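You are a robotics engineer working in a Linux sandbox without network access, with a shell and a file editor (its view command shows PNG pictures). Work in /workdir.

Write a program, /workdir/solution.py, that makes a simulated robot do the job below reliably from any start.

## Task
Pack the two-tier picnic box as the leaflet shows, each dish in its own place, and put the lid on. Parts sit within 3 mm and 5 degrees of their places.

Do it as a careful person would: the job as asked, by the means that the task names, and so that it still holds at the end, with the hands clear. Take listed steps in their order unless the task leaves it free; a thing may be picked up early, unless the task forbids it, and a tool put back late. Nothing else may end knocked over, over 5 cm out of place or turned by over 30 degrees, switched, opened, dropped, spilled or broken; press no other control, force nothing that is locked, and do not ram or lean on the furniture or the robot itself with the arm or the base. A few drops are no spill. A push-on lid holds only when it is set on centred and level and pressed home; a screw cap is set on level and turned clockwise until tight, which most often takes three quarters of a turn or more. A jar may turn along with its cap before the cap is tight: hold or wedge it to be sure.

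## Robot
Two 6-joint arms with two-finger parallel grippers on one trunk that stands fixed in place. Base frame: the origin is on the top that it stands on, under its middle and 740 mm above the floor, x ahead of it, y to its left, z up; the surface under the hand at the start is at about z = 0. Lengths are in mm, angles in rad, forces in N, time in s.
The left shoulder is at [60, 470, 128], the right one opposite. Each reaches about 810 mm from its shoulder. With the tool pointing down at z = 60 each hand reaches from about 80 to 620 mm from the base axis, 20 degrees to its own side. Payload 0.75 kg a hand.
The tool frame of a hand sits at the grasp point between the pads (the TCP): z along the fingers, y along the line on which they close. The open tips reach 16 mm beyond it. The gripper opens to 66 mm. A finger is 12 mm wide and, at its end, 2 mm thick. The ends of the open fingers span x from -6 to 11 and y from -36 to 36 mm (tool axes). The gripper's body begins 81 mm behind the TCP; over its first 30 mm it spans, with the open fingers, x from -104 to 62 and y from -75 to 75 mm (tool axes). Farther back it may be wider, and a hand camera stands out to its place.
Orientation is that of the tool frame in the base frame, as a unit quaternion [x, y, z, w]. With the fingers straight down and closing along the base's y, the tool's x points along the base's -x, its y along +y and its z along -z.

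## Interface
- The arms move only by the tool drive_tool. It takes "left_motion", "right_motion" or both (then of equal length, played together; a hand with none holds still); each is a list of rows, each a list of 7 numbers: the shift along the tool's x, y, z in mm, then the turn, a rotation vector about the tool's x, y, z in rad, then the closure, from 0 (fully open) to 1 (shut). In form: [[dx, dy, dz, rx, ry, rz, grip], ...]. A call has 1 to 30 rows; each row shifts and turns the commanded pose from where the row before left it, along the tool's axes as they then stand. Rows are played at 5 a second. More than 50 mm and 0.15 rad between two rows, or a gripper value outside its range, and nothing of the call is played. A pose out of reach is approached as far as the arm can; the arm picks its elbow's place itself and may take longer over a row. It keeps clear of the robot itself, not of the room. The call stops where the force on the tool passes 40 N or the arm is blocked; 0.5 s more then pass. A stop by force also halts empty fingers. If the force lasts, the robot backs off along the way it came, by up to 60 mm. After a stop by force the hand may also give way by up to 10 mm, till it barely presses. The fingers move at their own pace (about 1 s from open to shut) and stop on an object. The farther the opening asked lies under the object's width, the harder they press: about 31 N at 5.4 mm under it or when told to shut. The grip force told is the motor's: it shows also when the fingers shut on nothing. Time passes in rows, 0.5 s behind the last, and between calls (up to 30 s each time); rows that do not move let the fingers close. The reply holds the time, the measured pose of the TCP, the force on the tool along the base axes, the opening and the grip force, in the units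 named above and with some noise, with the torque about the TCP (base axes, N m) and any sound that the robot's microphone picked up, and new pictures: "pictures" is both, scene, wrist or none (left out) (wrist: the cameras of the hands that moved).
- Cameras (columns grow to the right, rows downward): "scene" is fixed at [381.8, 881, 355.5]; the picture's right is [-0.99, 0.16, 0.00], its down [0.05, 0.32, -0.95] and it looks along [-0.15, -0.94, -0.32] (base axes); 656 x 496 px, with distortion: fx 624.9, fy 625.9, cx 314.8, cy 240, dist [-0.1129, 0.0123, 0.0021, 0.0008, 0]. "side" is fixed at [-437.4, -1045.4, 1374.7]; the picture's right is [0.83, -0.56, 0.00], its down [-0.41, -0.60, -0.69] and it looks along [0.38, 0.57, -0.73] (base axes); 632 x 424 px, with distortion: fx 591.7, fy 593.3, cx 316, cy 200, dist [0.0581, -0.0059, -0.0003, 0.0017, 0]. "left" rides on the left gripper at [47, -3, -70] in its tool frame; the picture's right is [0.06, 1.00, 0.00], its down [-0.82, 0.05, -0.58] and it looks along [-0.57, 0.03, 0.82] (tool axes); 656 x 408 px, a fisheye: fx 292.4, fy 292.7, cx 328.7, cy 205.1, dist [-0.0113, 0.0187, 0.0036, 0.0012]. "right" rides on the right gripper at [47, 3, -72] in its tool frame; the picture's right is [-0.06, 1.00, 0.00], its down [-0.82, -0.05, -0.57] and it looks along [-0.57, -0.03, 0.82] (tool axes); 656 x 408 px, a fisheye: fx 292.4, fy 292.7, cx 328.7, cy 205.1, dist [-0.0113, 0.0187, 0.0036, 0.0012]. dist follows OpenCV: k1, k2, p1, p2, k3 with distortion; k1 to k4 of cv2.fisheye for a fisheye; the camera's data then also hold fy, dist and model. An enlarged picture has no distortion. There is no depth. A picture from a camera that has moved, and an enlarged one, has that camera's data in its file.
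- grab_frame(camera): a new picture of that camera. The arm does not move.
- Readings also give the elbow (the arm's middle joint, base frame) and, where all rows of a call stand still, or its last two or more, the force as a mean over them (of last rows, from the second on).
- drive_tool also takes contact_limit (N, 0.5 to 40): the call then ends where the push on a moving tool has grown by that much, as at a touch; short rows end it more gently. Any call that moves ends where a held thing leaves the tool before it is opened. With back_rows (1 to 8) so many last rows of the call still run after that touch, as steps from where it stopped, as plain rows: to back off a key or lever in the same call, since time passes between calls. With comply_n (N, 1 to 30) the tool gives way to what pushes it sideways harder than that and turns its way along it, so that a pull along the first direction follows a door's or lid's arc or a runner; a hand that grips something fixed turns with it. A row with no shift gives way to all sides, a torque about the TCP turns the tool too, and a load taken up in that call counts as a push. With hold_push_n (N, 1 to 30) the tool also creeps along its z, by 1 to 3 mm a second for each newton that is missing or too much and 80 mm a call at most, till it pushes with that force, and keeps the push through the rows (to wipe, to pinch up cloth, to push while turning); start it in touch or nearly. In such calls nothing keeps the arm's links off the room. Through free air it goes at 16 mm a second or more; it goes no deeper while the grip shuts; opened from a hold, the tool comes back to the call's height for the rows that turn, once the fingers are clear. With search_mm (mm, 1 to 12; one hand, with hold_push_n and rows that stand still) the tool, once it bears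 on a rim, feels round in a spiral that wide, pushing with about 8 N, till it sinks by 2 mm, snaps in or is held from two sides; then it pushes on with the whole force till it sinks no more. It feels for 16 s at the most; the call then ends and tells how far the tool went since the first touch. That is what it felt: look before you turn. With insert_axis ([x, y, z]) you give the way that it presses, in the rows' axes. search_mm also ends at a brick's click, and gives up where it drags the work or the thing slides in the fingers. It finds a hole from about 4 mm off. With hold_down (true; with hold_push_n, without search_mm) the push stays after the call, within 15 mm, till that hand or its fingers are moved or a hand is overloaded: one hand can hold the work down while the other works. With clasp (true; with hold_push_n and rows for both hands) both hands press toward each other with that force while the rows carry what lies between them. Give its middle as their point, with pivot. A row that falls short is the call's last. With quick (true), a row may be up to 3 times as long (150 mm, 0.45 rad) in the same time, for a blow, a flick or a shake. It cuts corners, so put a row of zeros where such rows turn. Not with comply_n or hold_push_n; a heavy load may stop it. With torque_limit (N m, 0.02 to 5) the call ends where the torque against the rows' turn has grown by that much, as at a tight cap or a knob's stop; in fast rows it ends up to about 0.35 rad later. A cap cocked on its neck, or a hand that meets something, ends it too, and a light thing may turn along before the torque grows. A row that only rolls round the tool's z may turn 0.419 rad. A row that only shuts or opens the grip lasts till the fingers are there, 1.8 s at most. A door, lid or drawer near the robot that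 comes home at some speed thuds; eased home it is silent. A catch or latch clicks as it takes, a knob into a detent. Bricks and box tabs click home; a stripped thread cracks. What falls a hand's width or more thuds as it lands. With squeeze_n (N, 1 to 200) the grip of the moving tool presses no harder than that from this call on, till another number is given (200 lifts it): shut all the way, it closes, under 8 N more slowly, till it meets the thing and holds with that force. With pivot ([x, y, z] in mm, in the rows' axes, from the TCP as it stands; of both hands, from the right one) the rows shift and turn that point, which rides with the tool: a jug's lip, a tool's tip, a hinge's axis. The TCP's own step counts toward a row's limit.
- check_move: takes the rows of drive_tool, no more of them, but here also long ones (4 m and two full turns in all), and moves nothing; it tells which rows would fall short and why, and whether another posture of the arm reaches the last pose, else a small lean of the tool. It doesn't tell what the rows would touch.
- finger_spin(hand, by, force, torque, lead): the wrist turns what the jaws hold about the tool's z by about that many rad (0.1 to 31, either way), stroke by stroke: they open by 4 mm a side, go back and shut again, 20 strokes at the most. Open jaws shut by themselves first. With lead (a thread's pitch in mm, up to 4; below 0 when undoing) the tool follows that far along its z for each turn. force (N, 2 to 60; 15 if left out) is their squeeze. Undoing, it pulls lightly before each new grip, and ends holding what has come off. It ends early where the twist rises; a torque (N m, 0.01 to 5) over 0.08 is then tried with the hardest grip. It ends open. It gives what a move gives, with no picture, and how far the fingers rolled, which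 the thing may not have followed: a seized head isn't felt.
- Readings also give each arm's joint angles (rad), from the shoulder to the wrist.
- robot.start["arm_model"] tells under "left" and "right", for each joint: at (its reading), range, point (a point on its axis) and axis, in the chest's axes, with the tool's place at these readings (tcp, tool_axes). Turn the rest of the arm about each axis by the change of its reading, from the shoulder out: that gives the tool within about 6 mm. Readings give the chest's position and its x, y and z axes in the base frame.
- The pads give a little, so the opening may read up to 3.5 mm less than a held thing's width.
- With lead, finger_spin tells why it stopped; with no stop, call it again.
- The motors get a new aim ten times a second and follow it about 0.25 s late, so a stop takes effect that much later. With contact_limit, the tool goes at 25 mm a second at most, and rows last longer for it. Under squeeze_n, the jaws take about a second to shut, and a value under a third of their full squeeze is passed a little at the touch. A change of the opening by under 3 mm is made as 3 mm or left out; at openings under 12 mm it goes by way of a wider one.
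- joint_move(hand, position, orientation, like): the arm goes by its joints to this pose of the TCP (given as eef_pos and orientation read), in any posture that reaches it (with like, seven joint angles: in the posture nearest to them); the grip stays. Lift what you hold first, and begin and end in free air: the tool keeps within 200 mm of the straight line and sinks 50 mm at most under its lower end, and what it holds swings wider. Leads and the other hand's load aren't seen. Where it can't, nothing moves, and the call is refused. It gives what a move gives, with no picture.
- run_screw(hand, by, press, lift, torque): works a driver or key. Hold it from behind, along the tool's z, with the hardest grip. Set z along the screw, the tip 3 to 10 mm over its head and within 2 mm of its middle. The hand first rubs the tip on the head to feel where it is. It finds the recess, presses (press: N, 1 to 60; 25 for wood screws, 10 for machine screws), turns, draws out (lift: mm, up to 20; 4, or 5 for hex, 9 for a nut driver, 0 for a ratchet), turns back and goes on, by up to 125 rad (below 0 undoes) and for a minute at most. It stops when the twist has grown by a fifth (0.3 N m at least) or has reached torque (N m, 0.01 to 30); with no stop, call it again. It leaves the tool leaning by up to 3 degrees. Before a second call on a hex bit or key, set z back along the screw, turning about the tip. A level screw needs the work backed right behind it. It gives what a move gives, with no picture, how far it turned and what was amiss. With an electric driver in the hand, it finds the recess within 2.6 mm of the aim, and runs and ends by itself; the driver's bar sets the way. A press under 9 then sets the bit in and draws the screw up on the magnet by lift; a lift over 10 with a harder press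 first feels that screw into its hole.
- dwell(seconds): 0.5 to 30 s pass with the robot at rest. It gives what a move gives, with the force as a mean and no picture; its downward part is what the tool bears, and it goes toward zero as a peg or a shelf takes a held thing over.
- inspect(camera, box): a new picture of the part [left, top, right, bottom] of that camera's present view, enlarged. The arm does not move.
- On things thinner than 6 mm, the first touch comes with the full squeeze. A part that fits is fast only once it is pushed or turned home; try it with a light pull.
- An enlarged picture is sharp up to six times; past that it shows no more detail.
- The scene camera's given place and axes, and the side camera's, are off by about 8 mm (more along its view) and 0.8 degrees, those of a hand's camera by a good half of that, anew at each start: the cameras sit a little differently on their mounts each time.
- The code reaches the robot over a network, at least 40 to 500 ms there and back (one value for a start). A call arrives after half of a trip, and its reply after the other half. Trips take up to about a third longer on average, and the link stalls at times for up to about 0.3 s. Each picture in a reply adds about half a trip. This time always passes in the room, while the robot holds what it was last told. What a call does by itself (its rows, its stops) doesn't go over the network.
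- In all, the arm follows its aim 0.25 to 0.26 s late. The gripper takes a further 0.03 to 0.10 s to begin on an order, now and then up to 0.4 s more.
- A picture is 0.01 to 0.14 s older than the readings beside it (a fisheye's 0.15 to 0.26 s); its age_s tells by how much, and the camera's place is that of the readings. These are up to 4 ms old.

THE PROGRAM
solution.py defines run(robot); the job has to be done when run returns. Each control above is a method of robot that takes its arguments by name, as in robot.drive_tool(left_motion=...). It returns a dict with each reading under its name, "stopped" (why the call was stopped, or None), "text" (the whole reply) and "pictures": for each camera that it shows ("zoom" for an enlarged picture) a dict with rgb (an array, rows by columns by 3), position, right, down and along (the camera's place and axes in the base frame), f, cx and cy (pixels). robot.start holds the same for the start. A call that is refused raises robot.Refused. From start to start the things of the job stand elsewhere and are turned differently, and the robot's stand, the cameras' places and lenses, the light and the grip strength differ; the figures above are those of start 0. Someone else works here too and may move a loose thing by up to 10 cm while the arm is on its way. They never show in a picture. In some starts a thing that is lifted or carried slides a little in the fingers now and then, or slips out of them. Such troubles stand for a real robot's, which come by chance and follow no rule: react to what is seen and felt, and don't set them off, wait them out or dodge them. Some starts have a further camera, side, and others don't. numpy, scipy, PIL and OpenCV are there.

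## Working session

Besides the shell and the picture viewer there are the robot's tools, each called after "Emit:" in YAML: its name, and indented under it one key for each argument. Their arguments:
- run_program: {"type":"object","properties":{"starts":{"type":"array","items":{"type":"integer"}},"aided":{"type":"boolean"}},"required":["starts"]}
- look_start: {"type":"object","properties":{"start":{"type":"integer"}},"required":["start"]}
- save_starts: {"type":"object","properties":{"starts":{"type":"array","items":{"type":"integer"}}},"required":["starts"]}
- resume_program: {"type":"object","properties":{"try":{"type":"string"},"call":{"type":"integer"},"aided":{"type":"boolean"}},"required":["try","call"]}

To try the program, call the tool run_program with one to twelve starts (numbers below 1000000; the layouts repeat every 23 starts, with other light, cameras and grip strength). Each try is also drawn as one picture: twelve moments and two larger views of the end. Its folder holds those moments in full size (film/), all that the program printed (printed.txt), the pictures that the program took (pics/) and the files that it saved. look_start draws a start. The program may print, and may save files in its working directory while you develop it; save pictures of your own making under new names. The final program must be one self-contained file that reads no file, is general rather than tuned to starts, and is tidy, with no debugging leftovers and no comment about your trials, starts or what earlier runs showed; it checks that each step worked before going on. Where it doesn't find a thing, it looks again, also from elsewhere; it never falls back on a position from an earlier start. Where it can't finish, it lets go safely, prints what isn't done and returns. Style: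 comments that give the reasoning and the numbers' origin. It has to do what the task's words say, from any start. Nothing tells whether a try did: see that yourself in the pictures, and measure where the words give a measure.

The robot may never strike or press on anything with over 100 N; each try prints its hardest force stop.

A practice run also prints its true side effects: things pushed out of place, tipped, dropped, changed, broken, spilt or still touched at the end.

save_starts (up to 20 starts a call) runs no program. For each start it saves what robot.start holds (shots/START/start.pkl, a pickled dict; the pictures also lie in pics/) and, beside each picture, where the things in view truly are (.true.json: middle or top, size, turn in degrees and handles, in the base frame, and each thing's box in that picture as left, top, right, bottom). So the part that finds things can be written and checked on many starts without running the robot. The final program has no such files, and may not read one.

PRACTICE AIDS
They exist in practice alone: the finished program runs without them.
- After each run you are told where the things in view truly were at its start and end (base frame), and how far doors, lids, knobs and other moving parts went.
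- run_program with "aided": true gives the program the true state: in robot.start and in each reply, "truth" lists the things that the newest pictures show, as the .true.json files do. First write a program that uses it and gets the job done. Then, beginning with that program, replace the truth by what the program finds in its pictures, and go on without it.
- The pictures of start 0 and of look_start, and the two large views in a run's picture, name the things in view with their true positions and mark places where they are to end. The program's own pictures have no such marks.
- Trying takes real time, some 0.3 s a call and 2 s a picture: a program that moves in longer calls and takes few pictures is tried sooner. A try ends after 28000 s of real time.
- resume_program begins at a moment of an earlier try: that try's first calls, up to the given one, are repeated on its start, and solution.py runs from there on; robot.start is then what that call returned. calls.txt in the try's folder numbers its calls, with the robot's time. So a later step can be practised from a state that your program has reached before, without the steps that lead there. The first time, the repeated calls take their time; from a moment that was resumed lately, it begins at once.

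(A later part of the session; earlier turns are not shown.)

Emit:
run_program:
  starts: [112,113,114,115,116,117,118,119,120,121,122,123]

```text
start 112: the program ran to its end; ended at 1092 s after 549 calls; force stops 0; side effects: none; picture: runs/053_start112/film.png
truly, at the start (base frame, mm): red tier middle [356.0, -239.0, 29.0], turned -99.0 degrees; black lid middle [92.0, 252.0, 21.0], turned -105.0 degrees; long gold divider middle [163.0, 10.0, 25.0], turned -93.0 degrees; short gold divider middle [203.0, 8.0, 25.0], turned -93.0 degrees; green divider middle [123.0, 13.0, 25.0], turned -93.0 degrees; black bean cup middle [142.0, -161.0, 17.0], turned 67.0 degrees; green bean cup middle [121.0, -250.0, 17.0], turned 79.0 degrees; potato salad cup middle [207.0, -264.0, 17.0], turned 114.0 degrees; carrot salad cup middle [261.0, -411.0, 17.0], turned 88.0 degrees; rice barrel middle [338.0, 214.0, 19.0], turned -74.0 degrees; rice barrel middle [323.0, 287.0, 19.0], turned -81.0 degrees; rice barrel middle [307.0, 360.0, 19.0], turned -76.0 degrees; sushi roll middle [420.0, 209.0, 18.0], turned 102.0 degrees; sushi roll middle [407.0, 272.0, 18.0], turned 172.0 degrees; sushi roll middle [394.0, 335.0, 18.0], turned -118.0 degrees; sushi roll middle [380.0, 397.0, 18.0], turned -48.0 degrees
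truly, at the end (base frame, mm): red tier middle [339.0, 1.0, 75.0], turned -90.0 degrees; black lid middle [339.0, 0.0, 119.0], turned -90.0 degrees; long gold divider middle [340.0, 0.0, 24.0], turned -90.0 degrees; short gold divider middle [340.0, 0.0, 24.0], turned 180.0 degrees; green divider middle [339.0, 1.0, 76.0], turned -90.0 degrees; black bean cup middle [302.0, 48.0, 22.0], turned -1.0 degrees; green bean cup middle [302.0, -47.0, 22.0], turned 36.0 degrees; potato salad cup middle [378.0, 47.0, 22.0], turned 106.0 degrees; carrot salad cup middle [377.0, -48.0, 22.0], turned 75.0 degrees; rice barrel middle [301.0, -57.0, 72.0], turned -90.0 degrees; rice barrel middle [301.0, 1.0, 72.0], turned -90.0 degrees; rice barrel middle [302.0, 59.0, 72.0], turned -90.0 degrees; sushi roll middle [377.0, -65.0, 71.0], turned -161.0 degrees; sushi roll middle [376.0, -21.0, 71.0], turned -179.0 degrees; sushi roll middle [377.0, 23.0, 71.0], turned -126.0 degrees; sushi roll middle [377.0, 67.0, 71.0], turned -122.0 degrees
short gold divider: the right arm was stopped: stopped in row 6 (right hand): the held thing left the tool; the commanded pose is now the measured one
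The box is packed and its lid is on.

start 113: the program ran to its end; ended at 963 s after 527 calls; force stops 0; side effects: none; picture: runs/053_start113/film.png
truly, at the start (base frame, mm): red tier middle [366.0, -284.0, 29.0], turned -95.0 degrees; black lid middle [129.0, 218.0, 21.0], turned -91.0 degrees; long gold divider middle [132.0, 3.0, 25.0], turned -97.0 degrees; short gold divider middle [172.0, -2.0, 25.0], turned -97.0 degrees; green divider middle [92.0, 8.0, 25.0], turned -97.0 degrees; black bean cup middle [199.0, -154.0, 17.0], turned 91.0 degrees; green bean cup middle [213.0, -325.0, 17.0], turned 77.0 degrees; potato salad cup middle [172.0, -250.0, 17.0], turned 95.0 degrees; carrot salad cup middle [207.0, -434.0, 17.0], turned 104.0 degrees; rice barrel middle [349.0, 204.0, 19.0], turned -86.0 degrees; rice barrel middle [349.0, 279.0, 19.0], turned -93.0 degrees; rice barrel middle [349.0, 354.0, 19.0], turned -88.0 degrees; sushi roll middle [428.0, 183.0, 18.0], turned 90.0 degrees; sushi roll middle [428.0, 247.0, 18.0], turned 160.0 degrees; sushi roll middle [428.0, 311.0, 18.0], turned -130.0 degrees; sushi roll middle [428.0, 375.0, 18.0], turned -60.0 degrees
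truly, at the end (base frame, mm): red tier middle [339.0, -1.0, 75.0], turned -90.0 degrees; black lid middle [340.0, -1.0, 119.0], turned -90.0 degrees; long gold divider middle [340.0, -1.0, 24.0], turned -90.0 degrees; short gold divider middle [340.0, 0.0, 24.0], turned 180.0 degrees; green divider middle [339.0, -1.0, 76.0], turned -90.0 degrees; black bean cup middle [303.0, 46.0, 22.0], turned 32.0 degrees; green bean cup middle [302.0, -48.0, 22.0], turned 85.0 degrees; potato salad cup middle [378.0, 47.0, 22.0], turned 29.0 degrees; rice barrel middle [302.0, -60.0, 72.0], turned -91.0 degrees; rice barrel middle [301.0, -1.0, 72.0], turned -90.0 degrees; rice barrel middle [302.0, 58.0, 72.0], turned -90.0 degrees; sushi roll middle [377.0, -68.0, 71.0], turned -164.0 degrees; sushi roll middle [376.0, -23.0, 71.0], turned 161.0 degrees; sushi roll middle [377.0, 21.0, 71.0], turned -167.0 degrees; sushi roll middle [377.0, 65.0, 71.0], turned -134.0 degrees; steel rice tray middle [386.0, 279.0, 6.0], turned -90.0 degrees
sushi roll: it is not where it was
The box is packed and its lid is on.

start 114: the program ran to its end; ended at 952 s after 539 calls; force stops 0; side effects: none; picture: runs/053_start114/film.png
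truly, at the start (base frame, mm): red tier middle [360.0, -263.0, 29.0], turned -118.0 degrees; black lid middle [145.0, 210.0, 21.0], turned -89.0 degrees; long gold divider middle [174.0, -22.0, 25.0], turned -106.0 degrees; short gold divider middle [212.0, -32.0, 25.0], turned -106.0 degrees; green divider middle [135.0, -11.0, 25.0], turned -106.0 degrees; black bean cup middle [172.0, -169.0, 17.0], turned 87.0 degrees; green bean cup middle [117.0, -303.0, 17.0], turned 109.0 degrees; potato salad cup middle [86.0, -160.0, 17.0], turned 65.0 degrees; carrot salad cup middle [327.0, -465.0, 17.0], turned 115.0 degrees; rice barrel middle [344.0, 208.0, 19.0], turned -77.0 degrees; rice barrel middle [332.0, 282.0, 19.0], turned -84.0 degrees; rice barrel middle [321.0, 356.0, 19.0], turned -79.0 degrees; sushi roll middle [425.0, 199.0, 18.0], turned 99.0 degrees; sushi roll middle [415.0, 262.0, 18.0], turned 169.0 degrees; sushi roll middle [406.0, 326.0, 18.0], turned -121.0 degrees; sushi roll middle [396.0, 389.0, 18.0], turned -51.0 degrees
truly, at the end (base frame, mm): red tier middle [340.0, 1.0, 75.0], turned -90.0 degrees; black lid middle [340.0, 0.0, 119.0], turned -90.0 degrees; long gold divider middle [340.0, 0.0, 24.0], turned -90.0 degrees; short gold divider middle [340.0, 1.0, 24.0], turned 180.0 degrees; green divider middle [340.0, 1.0, 76.0], turned -90.0 degrees; black bean cup middle [301.0, 48.0, 22.0], turned 23.0 degrees; green bean cup middle [302.0, -47.0, 22.0], turned 64.0 degrees; potato salad cup middle [378.0, 48.0, 22.0], turned 5.0 degrees; carrot salad cup middle [378.0, -47.0, 22.0], turned 122.0 degrees; rice barrel middle [301.0, -57.0, 72.0], turned -90.0 degrees; rice barrel middle [302.0, 0.0, 72.0], turned -90.0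 degrees; rice barrel middle [301.0, 58.0, 72.0], turned -90.0 degrees; sushi roll middle [378.0, -65.0, 71.0], turned -160.0 degrees; sushi roll middle [377.0, -21.0, 71.0], turned 176.0 degrees; sushi roll middle [377.0, 23.0, 71.0], turned -127.0 degrees; sushi roll middle [377.0, 67.0, 71.0], turned -133.0 degrees
black bean cup: the right arm was stopped: stopped in row 6 (right hand): the held thing left the tool; the commanded pose is now the measured one
The box is packed and its lid is on.

start 115: the program ran to its end; ended at 1296 s after 697 calls; force stops 0; side effects: none; picture: runs/053_start115/film.png
truly, at the start (base frame, mm): red tier middle [366.0, -277.0, 29.0], turned -76.0 degrees; black lid middle [63.0, 236.0, 21.0], turned -79.0 degrees; long gold divider middle [145.0, -9.0, 25.0], turned -109.0 degrees; short gold divider middle [183.0, -22.0, 25.0], turned -109.0 degrees; green divider middle [107.0, 3.0, 25.0], turned -109.0 degrees; black bean cup middle [200.0, -158.0, 17.0], turned 83.0 degrees; green bean cup middle [166.0, -318.0, 17.0], turned 89.0 degrees; potato salad cup middle [132.0, -237.0, 17.0], turned 77.0 degrees; carrot salad cup middle [220.0, -440.0, 17.0], turned 90.0 degrees; rice barrel middle [317.0, 223.0, 19.0], turned -90.0 degrees; rice barrel middle [321.0, 298.0, 19.0], turned -97.0 degrees; rice barrel middle [326.0, 372.0, 19.0], turned -92.0 degrees; sushi roll middle [394.0, 197.0, 18.0], turned 86.0 degrees; sushi roll middle [398.0, 261.0, 18.0], turned 156.0 degrees; sushi roll middle [402.0, 325.0, 18.0], turned -134.0 degrees; sushi roll middle [406.0, 389.0, 18.0], turned -64.0 degrees
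truly, at the end (base frame, mm): red tier middle [340.0, 0.0, 75.0], turned -90.0 degrees; black lid middle [63.0, 236.0, 21.0], turned -79.0 degrees; long gold divider middle [340.0, 0.0, 24.0], turned -90.0 degrees; short gold divider middle [339.0, 0.0, 24.0], turned 180.0 degrees; green divider middle [341.0, 0.0, 76.0], turned -90.0 degrees; black bean cup middle [302.0, 48.0, 22.0], turned 21.0 degrees; green bean cup middle [303.0, -47.0, 22.0], turned 58.0 degrees; potato salad cup middle [378.0, 47.0, 22.0], turned 22.0 degrees; carrot salad cup middle [378.0, -47.0, 22.0], turned 85.0 degrees; rice barrel middle [301.0, -57.0, 72.0], turned -90.0 degrees; rice barrel middle [303.0, 1.0, 72.0], turned -90.0 degrees; rice barrel middle [304.0, 58.0, 72.0], turned -90.0 degrees; sushi roll middle [378.0, -66.0, 71.0], turned -148.0 degrees; sushi roll middle [378.0, -23.0, 71.0], turned 162.0 degrees; sushi roll middle [378.0, 22.0, 71.0], turned -173.0 degrees; sushi roll middle [378.0, 67.0, 71.0], turned -136.0 degrees
potato salad cup: it is not where it was
lid: it is not where it was
lid: it is not where it was
lid: it is not where it was
lid: it is not where it was
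lid: it is not where it was
lid: it is not where it was
lid: it is not where it was
lid: it is not where it was
lid: it is not where it was
lid: it is not where it was
Not done: the lid is not in its place. Still to pack: lid.

start 116: the program ran to its end; ended at 1114 s after 533 calls; force stops 0; side effects: none; picture: runs/053_start116/film.png
truly, at the start (base frame, mm): red tier middle [371.0, -274.0, 29.0], turned -79.0 degrees; black lid middle [67.0, 245.0, 21.0], turned -91.0 degrees; long gold divider middle [162.0, 37.0, 25.0], turned -77.0 degrees; short gold divider middle [201.0, 46.0, 25.0], turned -77.0 degrees; green divider middle [123.0, 28.0, 25.0], turned -77.0 degrees; black bean cup middle [206.0, -164.0, 17.0], turned 85.0 degrees; green bean cup middle [125.0, -272.0, 17.0], turned 71.0 degrees; potato salad cup middle [93.0, -124.0, 17.0], turned 115.0 degrees; carrot salad cup middle [210.0, -316.0, 17.0], turned 114.0 degrees; rice barrel middle [300.0, 196.0, 19.0], turned -94.0 degrees; rice barrel middle [311.0, 270.0, 19.0], turned -101.0 degrees; rice barrel middle [322.0, 344.0, 19.0], turned -96.0 degrees; sushi roll middle [376.0, 164.0, 18.0], turned 82.0 degrees; sushi roll middle [385.0, 227.0, 18.0], turned 152.0 degrees; sushi roll middle [394.0, 291.0, 18.0], turned -138.0 degrees; sushi roll middle [403.0, 354.0, 18.0], turned -68.0 degrees
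truly, at the end (base frame, mm): red tier middle [340.0, -1.0, 75.0], turned -90.0 degrees; black lid middle [340.0, -1.0, 119.0], turned -90.0 degrees; long gold divider middle [340.0, 0.0, 24.0], turned -90.0 degrees; short gold divider middle [339.0, 0.0, 24.0], turned -180.0 degrees; green divider middle [340.0, 0.0, 76.0], turned -90.0 degrees; black bean cup middle [303.0, 48.0, 22.0], turned 32.0 degrees; green bean cup middle [302.0, -49.0, 22.0], turned 26.0 degrees; potato salad cup middle [379.0, 48.0, 22.0], turned 56.0 degrees; carrot salad cup middle [377.0, -48.0, 22.0], turned 68.0 degrees; rice barrel middle [302.0, -59.0, 72.0], turned -90.0 degrees; rice barrel middle [301.0, -1.0, 72.0], turned -90.0 degrees; rice barrel middle [303.0, 56.0, 72.0], turned -90.0 degrees; sushi roll middle [377.0, -67.0, 71.0], turned -151.0 degrees; sushi roll middle [377.0, -23.0, 71.0], turned 173.0 degrees; sushi roll middle [377.0, 21.0, 71.0], turned -168.0 degrees; sushi roll middle [376.0, 65.0, 71.0], turned -143.0 degrees
The box is packed and its lid is on.

start 117: the program ran to its end; ended at 1062 s after 656 calls; force stops 0; side effects: none; picture: runs/053_start117/film.png
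truly, at the start (base frame, mm): red tier middle [380.0, -249.0, 29.0], turned -79.0 degrees; black lid middle [148.0, 251.0, 21.0], turned -102.0 degrees; long gold divider middle [136.0, 12.0, 25.0], turned -115.0 degrees; short gold divider middle [172.0, -5.0, 25.0], turned -115.0 degrees; green divider middle [100.0, 29.0, 25.0], turned -115.0 degrees; black bean cup middle [208.0, -119.0, 17.0], turned 97.0 degrees; green bean cup middle [225.0, -323.0, 17.0], turned 94.0 degrees; potato salad cup middle [126.0, -198.0, 17.0], turned 102.0 degrees; carrot salad cup middle [78.0, -321.0, 17.0], turned 73.0 degrees; rice barrel middle [353.0, 231.0, 19.0], turned -86.0 degrees; rice barrel middle [353.0, 306.0, 19.0], turned -93.0 degrees; rice barrel middle [353.0, 381.0, 19.0], turned -88.0 degrees; sushi roll middle [432.0, 210.0, 18.0], turned 90.0 degrees; sushi roll middle [432.0, 274.0, 18.0], turned 160.0 degrees; sushi roll middle [432.0, 338.0, 18.0], turned -130.0 degrees; sushi roll middle [432.0, 402.0, 18.0], turned -60.0 degrees
truly, at the end (base frame, mm): red tier middle [339.0, 1.0, 75.0], turned -90.0 degrees; black lid middle [339.0, 1.0, 119.0], turned -90.0 degrees; long gold divider middle [340.0, 0.0, 24.0], turned -90.0 degrees; short gold divider middle [339.0, 0.0, 24.0], turned -180.0 degrees; green divider middle [340.0, 1.0, 76.0], turned -90.0 degrees; black bean cup middle [302.0, 47.0, 22.0], turned 44.0 degrees; green bean cup middle [303.0, -47.0, 22.0], turned 79.0 degrees; potato salad cup middle [377.0, 48.0, 22.0], turned 53.0 degrees; carrot salad cup middle [377.0, -48.0, 22.0], turned -2.0 degrees; rice barrel middle [303.0, -58.0, 72.0], turned -90.0 degrees; rice barrel middle [300.0, 0.0, 72.0], turned -90.0 degrees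; rice barrel middle [301.0, 58.0, 72.0], turned -90.0 degrees; sushi roll middle [378.0, -65.0, 71.0], turned -157.0 degrees; sushi roll middle [377.0, -22.0, 71.0], turned 169.0 degrees; sushi roll middle [376.0, 24.0, 71.0], turned -166.0 degrees; sushi roll middle [376.0, 67.0, 71.0], turned -142.0 degrees
The box is packed and its lid is on.

start 118: the program ran to its end; ended at 928 s after 540 calls; force stops 0; side effects: none; picture: runs/053_start118/film.png
truly, at the start (base frame, mm): red tier middle [381.0, -231.0, 29.0], turned -101.0 degrees; black lid middle [113.0, 244.0, 21.0], turned -90.0 degrees; long gold divider middle [165.0, -8.0, 25.0], turned -94.0 degrees; short gold divider middle [205.0, -11.0, 25.0], turned -94.0 degrees; green divider middle [125.0, -6.0, 25.0], turned -94.0 degrees; black bean cup middle [225.0, -170.0, 17.0], turned 91.0 degrees; green bean cup middle [208.0, -318.0, 17.0], turned 86.0 degrees; potato salad cup middle [102.0, -194.0, 17.0], turned 116.0 degrees; carrot salad cup middle [307.0, -461.0, 17.0], turned 86.0 degrees; rice barrel middle [332.0, 195.0, 19.0], turned -82.0 degrees; rice barrel middle [328.0, 270.0, 19.0], turned -89.0 degrees; rice barrel middle [323.0, 345.0, 19.0], turned -84.0 degrees; sushi roll middle [413.0, 180.0, 18.0], turned 94.0 degrees; sushi roll middle [409.0, 243.0, 18.0], turned 164.0 degrees; sushi roll middle [405.0, 307.0, 18.0], turned -126.0 degrees; sushi roll middle [401.0, 371.0, 18.0], turned -56.0 degrees
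truly, at the end (base frame, mm): red tier middle [340.0, 0.0, 75.0], turned -90.0 degrees; black lid middle [340.0, 0.0, 119.0], turned -90.0 degrees; long gold divider middle [340.0, 0.0, 24.0], turned -90.0 degrees; short gold divider middle [340.0, 0.0, 24.0], turned 180.0 degrees; green divider middle [340.0, 0.0, 76.0], turned -90.0 degrees; black bean cup middle [303.0, 48.0, 22.0], turned 38.0 degrees; green bean cup middle [303.0, -47.0, 22.0], turned 70.0 degrees; potato salad cup middle [379.0, 48.0, 22.0], turned 56.0 degrees; carrot salad cup middle [378.0, -48.0, 22.0], turned 82.0 degrees; rice barrel middle [303.0, -58.0, 72.0], turned -90.0 degrees; rice barrel middle [301.0, -1.0, 72.0], turned -90.0 degrees; rice barrel middle [302.0, 57.0, 72.0], turned -90.0 degrees; sushi roll middle [378.0, -68.0, 71.0], turned -148.0 degrees; sushi roll middle [378.0, -22.0, 71.0], turned 177.0 degrees; sushi roll middle [378.0, 22.0, 71.0], turned -143.0 degrees; sushi roll middle [378.0, 67.0, 71.0], turned -134.0 degrees
sushi roll: it is not where it was
The box is packed and its lid is on.

start 119: the program ran to its end; ended at 896 s after 517 calls; force stops 0; side effects: none; picture: runs/053_start119/film.png
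truly, at the start (base frame, mm): red tier middle [355.0, -272.0, 29.0], turned -69.0 degrees; black lid middle [146.0, 251.0, 21.0], turned -93.0 degrees; long gold divider middle [161.0, 27.0, 25.0], turned -73.0 degrees; short gold divider middle [199.0, 38.0, 25.0], turned -73.0 degrees; green divider middle [123.0, 15.0, 25.0], turned -73.0 degrees; black bean cup middle [196.0, -145.0, 17.0], turned 123.0 degrees; green bean cup middle [158.0, -327.0, 17.0], turned 93.0 degrees; potato salad cup middle [98.0, -171.0, 17.0], turned 114.0 degrees; carrot salad cup middle [327.0, -468.0, 17.0], turned 94.0 degrees; rice barrel middle [333.0, 215.0, 19.0], turned -76.0 degrees; rice barrel middle [320.0, 288.0, 19.0], turned -83.0 degrees; rice barrel middle [306.0, 362.0, 19.0], turned -78.0 degrees; sushi roll middle [415.0, 209.0, 18.0], turned 100.0 degrees; sushi roll middle [403.0, 271.0, 18.0], turned 170.0 degrees; sushi roll middle [392.0, 334.0, 18.0], turned -120.0 degrees; sushi roll middle [380.0, 397.0, 18.0], turned -50.0 degrees
truly, at the end (base frame, mm): red tier middle [340.0, 1.0, 75.0], turned -90.0 degrees; black lid middle [340.0, 1.0, 119.0], turned -90.0 degrees; long gold divider middle [340.0, 0.0, 24.0], turned -90.0 degrees; short gold divider middle [340.0, 0.0, 24.0], turned -180.0 degrees; green divider middle [340.0, 1.0, 76.0], turned -90.0 degrees; black bean cup middle [303.0, 49.0, 22.0], turned 62.0 degrees; green bean cup middle [302.0, -47.0, 22.0], turned 63.0 degrees; potato salad cup middle [379.0, 49.0, 22.0], turned 54.0 degrees; carrot salad cup middle [377.0, -47.0, 22.0], turned 94.0 degrees; rice barrel middle [302.0, -57.0, 72.0], turned -90.0 degrees; rice barrel middle [301.0, 0.0, 72.0], turned -90.0 degrees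; rice barrel middle [302.0, 58.0, 72.0], turned -90.0 degrees; sushi roll middle [377.0, -66.0, 71.0], turned -156.0 degrees; sushi roll middle [378.0, -21.0, 71.0], turned 178.0 degrees; sushi roll middle [377.0, 23.0, 71.0], turned -127.0 degrees; sushi roll middle [377.0, 68.0, 71.0], turned -125.0 degrees
The box is packed and its lid is on.

start 120: the program ran to its end; ended at 1009 s after 605 calls; force stops 0; side effects: none; picture: runs/053_start120/film.png
truly, at the start (base frame, mm): red tier middle [349.0, -257.0, 29.0], turned -75.0 degrees; black lid middle [122.0, 248.0, 21.0], turned -99.0 degrees; long gold divider middle [175.0, 25.0, 25.0], turned -97.0 degrees; short gold divider middle [215.0, 20.0, 25.0], turned -97.0 degrees; green divider middle [136.0, 30.0, 25.0], turned -97.0 degrees; black bean cup middle [136.0, -159.0, 17.0], turned 122.0 degrees; green bean cup middle [107.0, -275.0, 17.0], turned 62.0 degrees; potato salad cup middle [184.0, -282.0, 17.0], turned 90.0 degrees; carrot salad cup middle [248.0, -457.0, 17.0], turned 64.0 degrees; rice barrel middle [306.0, 248.0, 19.0], turned -92.0 degrees; rice barrel middle [314.0, 322.0, 19.0], turned -99.0 degrees; rice barrel middle [322.0, 397.0, 19.0], turned -94.0 degrees; sushi roll middle [382.0, 218.0, 18.0], turned 84.0 degrees; sushi roll middle [389.0, 282.0, 18.0], turned 154.0 degrees; sushi roll middle [396.0, 345.0, 18.0], turned -136.0 degrees; sushi roll middle [403.0, 409.0, 18.0], turned -66.0 degrees
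truly, at the end (base frame, mm): red tier middle [341.0, 0.0, 75.0], turned -91.0 degrees; black lid middle [341.0, 1.0, 119.0], turned -91.0 degrees; long gold divider middle [341.0, 0.0, 24.0], turned -91.0 degrees; short gold divider middle [340.0, 0.0, 24.0], turned 179.0 degrees; green divider middle [341.0, 1.0, 76.0], turned -91.0 degrees; black bean cup middle [303.0, 48.0, 22.0], turned 54.0 degrees; green bean cup middle [303.0, -48.0, 22.0], turned 18.0 degrees; potato salad cup middle [379.0, 47.0, 22.0], turned 89.0 degrees; carrot salad cup middle [378.0, -47.0, 22.0], turned 71.0 degrees; rice barrel middle [302.0, -57.0, 72.0], turned -91.0 degrees; rice barrel middle [303.0, 1.0, 72.0], turned -90.0 degrees; rice barrel middle [304.0, 59.0, 72.0], turned -90.0 degrees; sushi roll middle [377.0, -66.0, 71.0], turned -159.0 degrees; sushi roll middle [379.0, -23.0, 71.0], turned 133.0 degrees; sushi roll middle [379.0, 23.0, 71.0], turned -175.0 degrees; sushi roll middle [380.0, 67.0, 71.0], turned -152.0 degrees
The box is packed and its lid is on.

start 121: the program ran to its end; ended at 1099 s after 565 calls; force stops 0; side effects: none; picture: runs/053_start121/film.png
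truly, at the start (base frame, mm): red tier middle [388.0, -226.0, 29.0], turned -95.0 degrees; black lid middle [107.0, 244.0, 21.0], turned -61.0 degrees; long gold divider middle [157.0, -25.0, 25.0], turned -108.0 degrees; short gold divider middle [195.0, -37.0, 25.0], turned -108.0 degrees; green divider middle [119.0, -12.0, 25.0], turned -108.0 degrees; black bean cup middle [186.0, -164.0, 17.0], turned 72.0 degrees; green bean cup middle [91.0, -211.0, 17.0], turned 78.0 degrees; potato salad cup middle [216.0, -294.0, 17.0], turned 83.0 degrees; carrot salad cup middle [95.0, -328.0, 17.0], turned 87.0 degrees; rice barrel middle [329.0, 201.0, 19.0], turned -76.0 degrees; rice barrel middle [316.0, 275.0, 19.0], turned -83.0 degrees; rice barrel middle [303.0, 349.0, 19.0], turned -78.0 degrees; sushi roll middle [410.0, 195.0, 18.0], turned 100.0 degrees; sushi roll middle [399.0, 258.0, 18.0], turned 170.0 degrees; sushi roll middle [388.0, 321.0, 18.0], turned -120.0 degrees; sushi roll middle [377.0, 384.0, 18.0], turned -50.0 degrees
truly, at the end (base frame, mm): red tier middle [341.0, -1.0, 75.0], turned -90.0 degrees; black lid middle [341.0, -1.0, 120.0], turned -90.0 degrees; long gold divider middle [341.0, 0.0, 24.0], turned -90.0 degrees; short gold divider middle [341.0, 0.0, 24.0], turned 180.0 degrees; green divider middle [341.0, 0.0, 76.0], turned -90.0 degrees; black bean cup middle [304.0, 47.0, 22.0], turned 12.0 degrees; green bean cup middle [304.0, -47.0, 22.0], turned 25.0 degrees; potato salad cup middle [379.0, 46.0, 22.0], turned 60.0 degrees; carrot salad cup middle [377.0, -48.0, 22.0], turned 19.0 degrees; rice barrel middle [302.0, -59.0, 72.0], turned -90.0 degrees; rice barrel middle [303.0, -1.0, 72.0], turned -90.0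 degrees; rice barrel middle [304.0, 57.0, 72.0], turned -90.0 degrees; sushi roll middle [378.0, -68.0, 71.0], turned -156.0 degrees; sushi roll middle [379.0, -23.0, 71.0], turned 177.0 degrees; sushi roll middle [379.0, 22.0, 71.0], turned -128.0 degrees; sushi roll middle [379.0, 64.0, 71.0], turned -126.0 degrees
The box is packed and its lid is on.

start 122: the program ran to its end; ended at 877 s after 505 calls; force stops 0; side effects: none; picture: runs/053_start122/film.png
truly, at the start (base frame, mm): red tier middle [358.0, -255.0, 29.0], turned -93.0 degrees; black lid middle [114.0, 255.0, 21.0], turned -72.0 degrees; long gold divider middle [171.0, 16.0, 25.0], turned -80.0 degrees; short gold divider middle [211.0, 23.0, 25.0], turned -80.0 degrees; green divider middle [132.0, 9.0, 25.0], turned -80.0 degrees; black bean cup middle [207.0, -138.0, 17.0], turned 109.0 degrees; green bean cup middle [110.0, -222.0, 17.0], turned 120.0 degrees; potato salad cup middle [198.0, -287.0, 17.0], turned 77.0 degrees; carrot salad cup middle [192.0, -383.0, 17.0], turned 106.0 degrees; rice barrel middle [323.0, 214.0, 19.0], turned -88.0 degrees; rice barrel middle [325.0, 288.0, 19.0], turned -95.0 degrees; rice barrel middle [327.0, 363.0, 19.0], turned -90.0 degrees; sushi roll middle [401.0, 190.0, 18.0], turned 88.0 degrees; sushi roll middle [403.0, 254.0, 18.0], turned 158.0 degrees; sushi roll middle [405.0, 318.0, 18.0], turned -132.0 degrees; sushi roll middle [407.0, 382.0, 18.0], turned -62.0 degrees
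truly, at the end (base frame, mm): red tier middle [341.0, 0.0, 75.0], turned -90.0 degrees; black lid middle [342.0, -1.0, 120.0], turned -90.0 degrees; long gold divider middle [341.0, 0.0, 24.0], turned -90.0 degrees; short gold divider middle [342.0, -1.0, 24.0], turned -180.0 degrees; green divider middle [341.0, 0.0, 76.0], turned -90.0 degrees; black bean cup middle [304.0, 47.0, 22.0], turned 49.0 degrees; green bean cup middle [304.0, -48.0, 22.0], turned 76.0 degrees; potato salad cup middle [380.0, 47.0, 22.0], turned 55.0 degrees; carrot salad cup middle [378.0, -48.0, 22.0], turned 84.0 degrees; rice barrel middle [303.0, -57.0, 72.0], turned -90.0 degrees; rice barrel middle [303.0, -1.0, 72.0], turned -90.0 degrees; rice barrel middle [303.0, 57.0, 72.0], turned -90.0 degrees; sushi roll middle [379.0, -67.0, 71.0], turned -150.0 degrees; sushi roll middle [379.0, -22.0, 71.0], turned 172.0 degrees; sushi roll middle [377.0, 21.0, 71.0], turned -168.0 degrees; sushi roll middle [378.0, 66.0, 71.0], turned -135.0 degrees
The box is packed and its lid is on.

start 123: the program ran to its end; ended at 1052 s after 619 calls; force stops 0; side effects: none; picture: runs/053_start123/film.png
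truly, at the start (base frame, mm): red tier middle [366.0, -271.0, 29.0], turned -92.0 degrees; black lid middle [78.0, 223.0, 21.0], turned -86.0 degrees; long gold divider middle [181.0, -17.0, 25.0], turned -91.0 degrees; short gold divider middle [221.0, -18.0, 25.0], turned -91.0 degrees; green divider middle [141.0, -17.0, 25.0], turned -91.0 degrees; black bean cup middle [175.0, -159.0, 17.0], turned 85.0 degrees; green bean cup middle [168.0, -315.0, 17.0], turned 98.0 degrees; potato salad cup middle [215.0, -232.0, 17.0], turned 83.0 degrees; carrot salad cup middle [224.0, -434.0, 17.0], turned 117.0 degrees; rice barrel middle [306.0, 180.0, 19.0], turned -86.0 degrees; rice barrel middle [306.0, 255.0, 19.0], turned -93.0 degrees; rice barrel middle [306.0, 330.0, 19.0], turned -88.0 degrees; sushi roll middle [386.0, 159.0, 18.0], turned 90.0 degrees; sushi roll middle [385.0, 223.0, 18.0], turned 160.0 degrees; sushi roll middle [385.0, 287.0, 18.0], turned -130.0 degrees; sushi roll middle [385.0, 351.0, 18.0], turned -60.0 degrees
truly, at the end (base frame, mm): red tier middle [340.0, -1.0, 75.0], turned -90.0 degrees; black lid middle [340.0, -2.0, 120.0], turned -90.0 degrees; long gold divider middle [340.0, -1.0, 24.0], turned -90.0 degrees; short gold divider middle [340.0, 0.0, 24.0], turned 180.0 degrees; green divider middle [339.0, -1.0, 76.0], turned -90.0 degrees; black bean cup middle [302.0, 47.0, 22.0], turned 19.0 degrees; green bean cup middle [303.0, -48.0, 22.0], turned 76.0 degrees; potato salad cup middle [376.0, 46.0, 22.0], turned 53.0 degrees; carrot salad cup middle [378.0, -48.0, 22.0], turned 109.0 degrees; rice barrel middle [303.0, -60.0, 72.0], turned -89.0 degrees; rice barrel middle [303.0, -1.0, 72.0], turned -90.0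 degrees; rice barrel middle [303.0, 57.0, 72.0], turned -90.0 degrees; sushi roll middle [377.0, -68.0, 71.0], turned -143.0 degrees; sushi roll middle [378.0, -22.0, 71.0], turned 174.0 degrees; sushi roll middle [377.0, 21.0, 71.0], turned -129.0 degrees; sushi roll middle [377.0, 66.0, 71.0], turned -128.0 degrees
green bean cup: it is not where it was
The box is packed and its lid is on.
```

```bash
cd /workdir && ls runs/053_start115 && ls runs/053_start115/pics | tail -40 && tail -40 runs/053_start115/calls.txt | cut -c1-220
```

```text
calls.txt
film
film.png
pics
printed.txt
solution.py
698_left.json
698_left.png
701_left.json
701_left.png
703_left.json
703_left.png
706_right.json
706_right.png
710_left.json
710_left.png
713_right.json
713_right.png
716_left.json
716_left.png
719_left.json
719_left.png
721_left.json
721_left.png
724_right.json
724_right.png
727_left.json
727_left.png
730_right.json
730_right.png
733_left.json
733_left.png
737_left.json
737_left.png
739_left.json
739_left.png
742_right.json
742_right.png
745_left.json
745_left.png
748_right.json
748_right.png
751_left.json
751_left.png
754_left.json
754_left.png
658 1200.8 s drive_tool
659 1200.8 s grab_frame
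660 1201.9 s check_move
661 1205.9 s drive_tool
662 1206.0 s grab_frame
663 1210.3 s drive_tool
664 1210.4 s grab_frame
665 1215.2 s drive_tool
666 1219.1 s drive_tool
667 1219.2 s grab_frame
668 1224.0 s drive_tool
669 1227.4 s drive_tool
670 1227.5 s grab_frame
671 1232.0 s drive_tool
672 1235.4 s drive_tool
673 1235.5 s grab_frame
674 1240.0 s drive_tool
675 1243.0 s drive_tool
676 1243.1 s grab_frame
677 1244.2 s check_move
678 1248.2 s drive_tool
679 1248.3 s grab_frame
680 1252.7 s drive_tool
681 1252.8 s grab_frame
682 1257.7 s drive_tool
683 1261.6 s drive_tool
684 1261.7 s grab_frame
685 1266.5 s drive_tool
686 1269.9 s drive_tool
687 1270.0 s grab_frame
688 1274.6 s drive_tool
689 1278.0 s drive_tool
690 1278.1 s grab_frame
691 1282.6 s drive_tool
692 1285.7 s drive_tool
693 1285.7 s grab_frame
694 1286.8 s check_move
695 1291.8 s drive_tool
696 1291.9 s grab_frame
697 1296.3 s drive_tool
```

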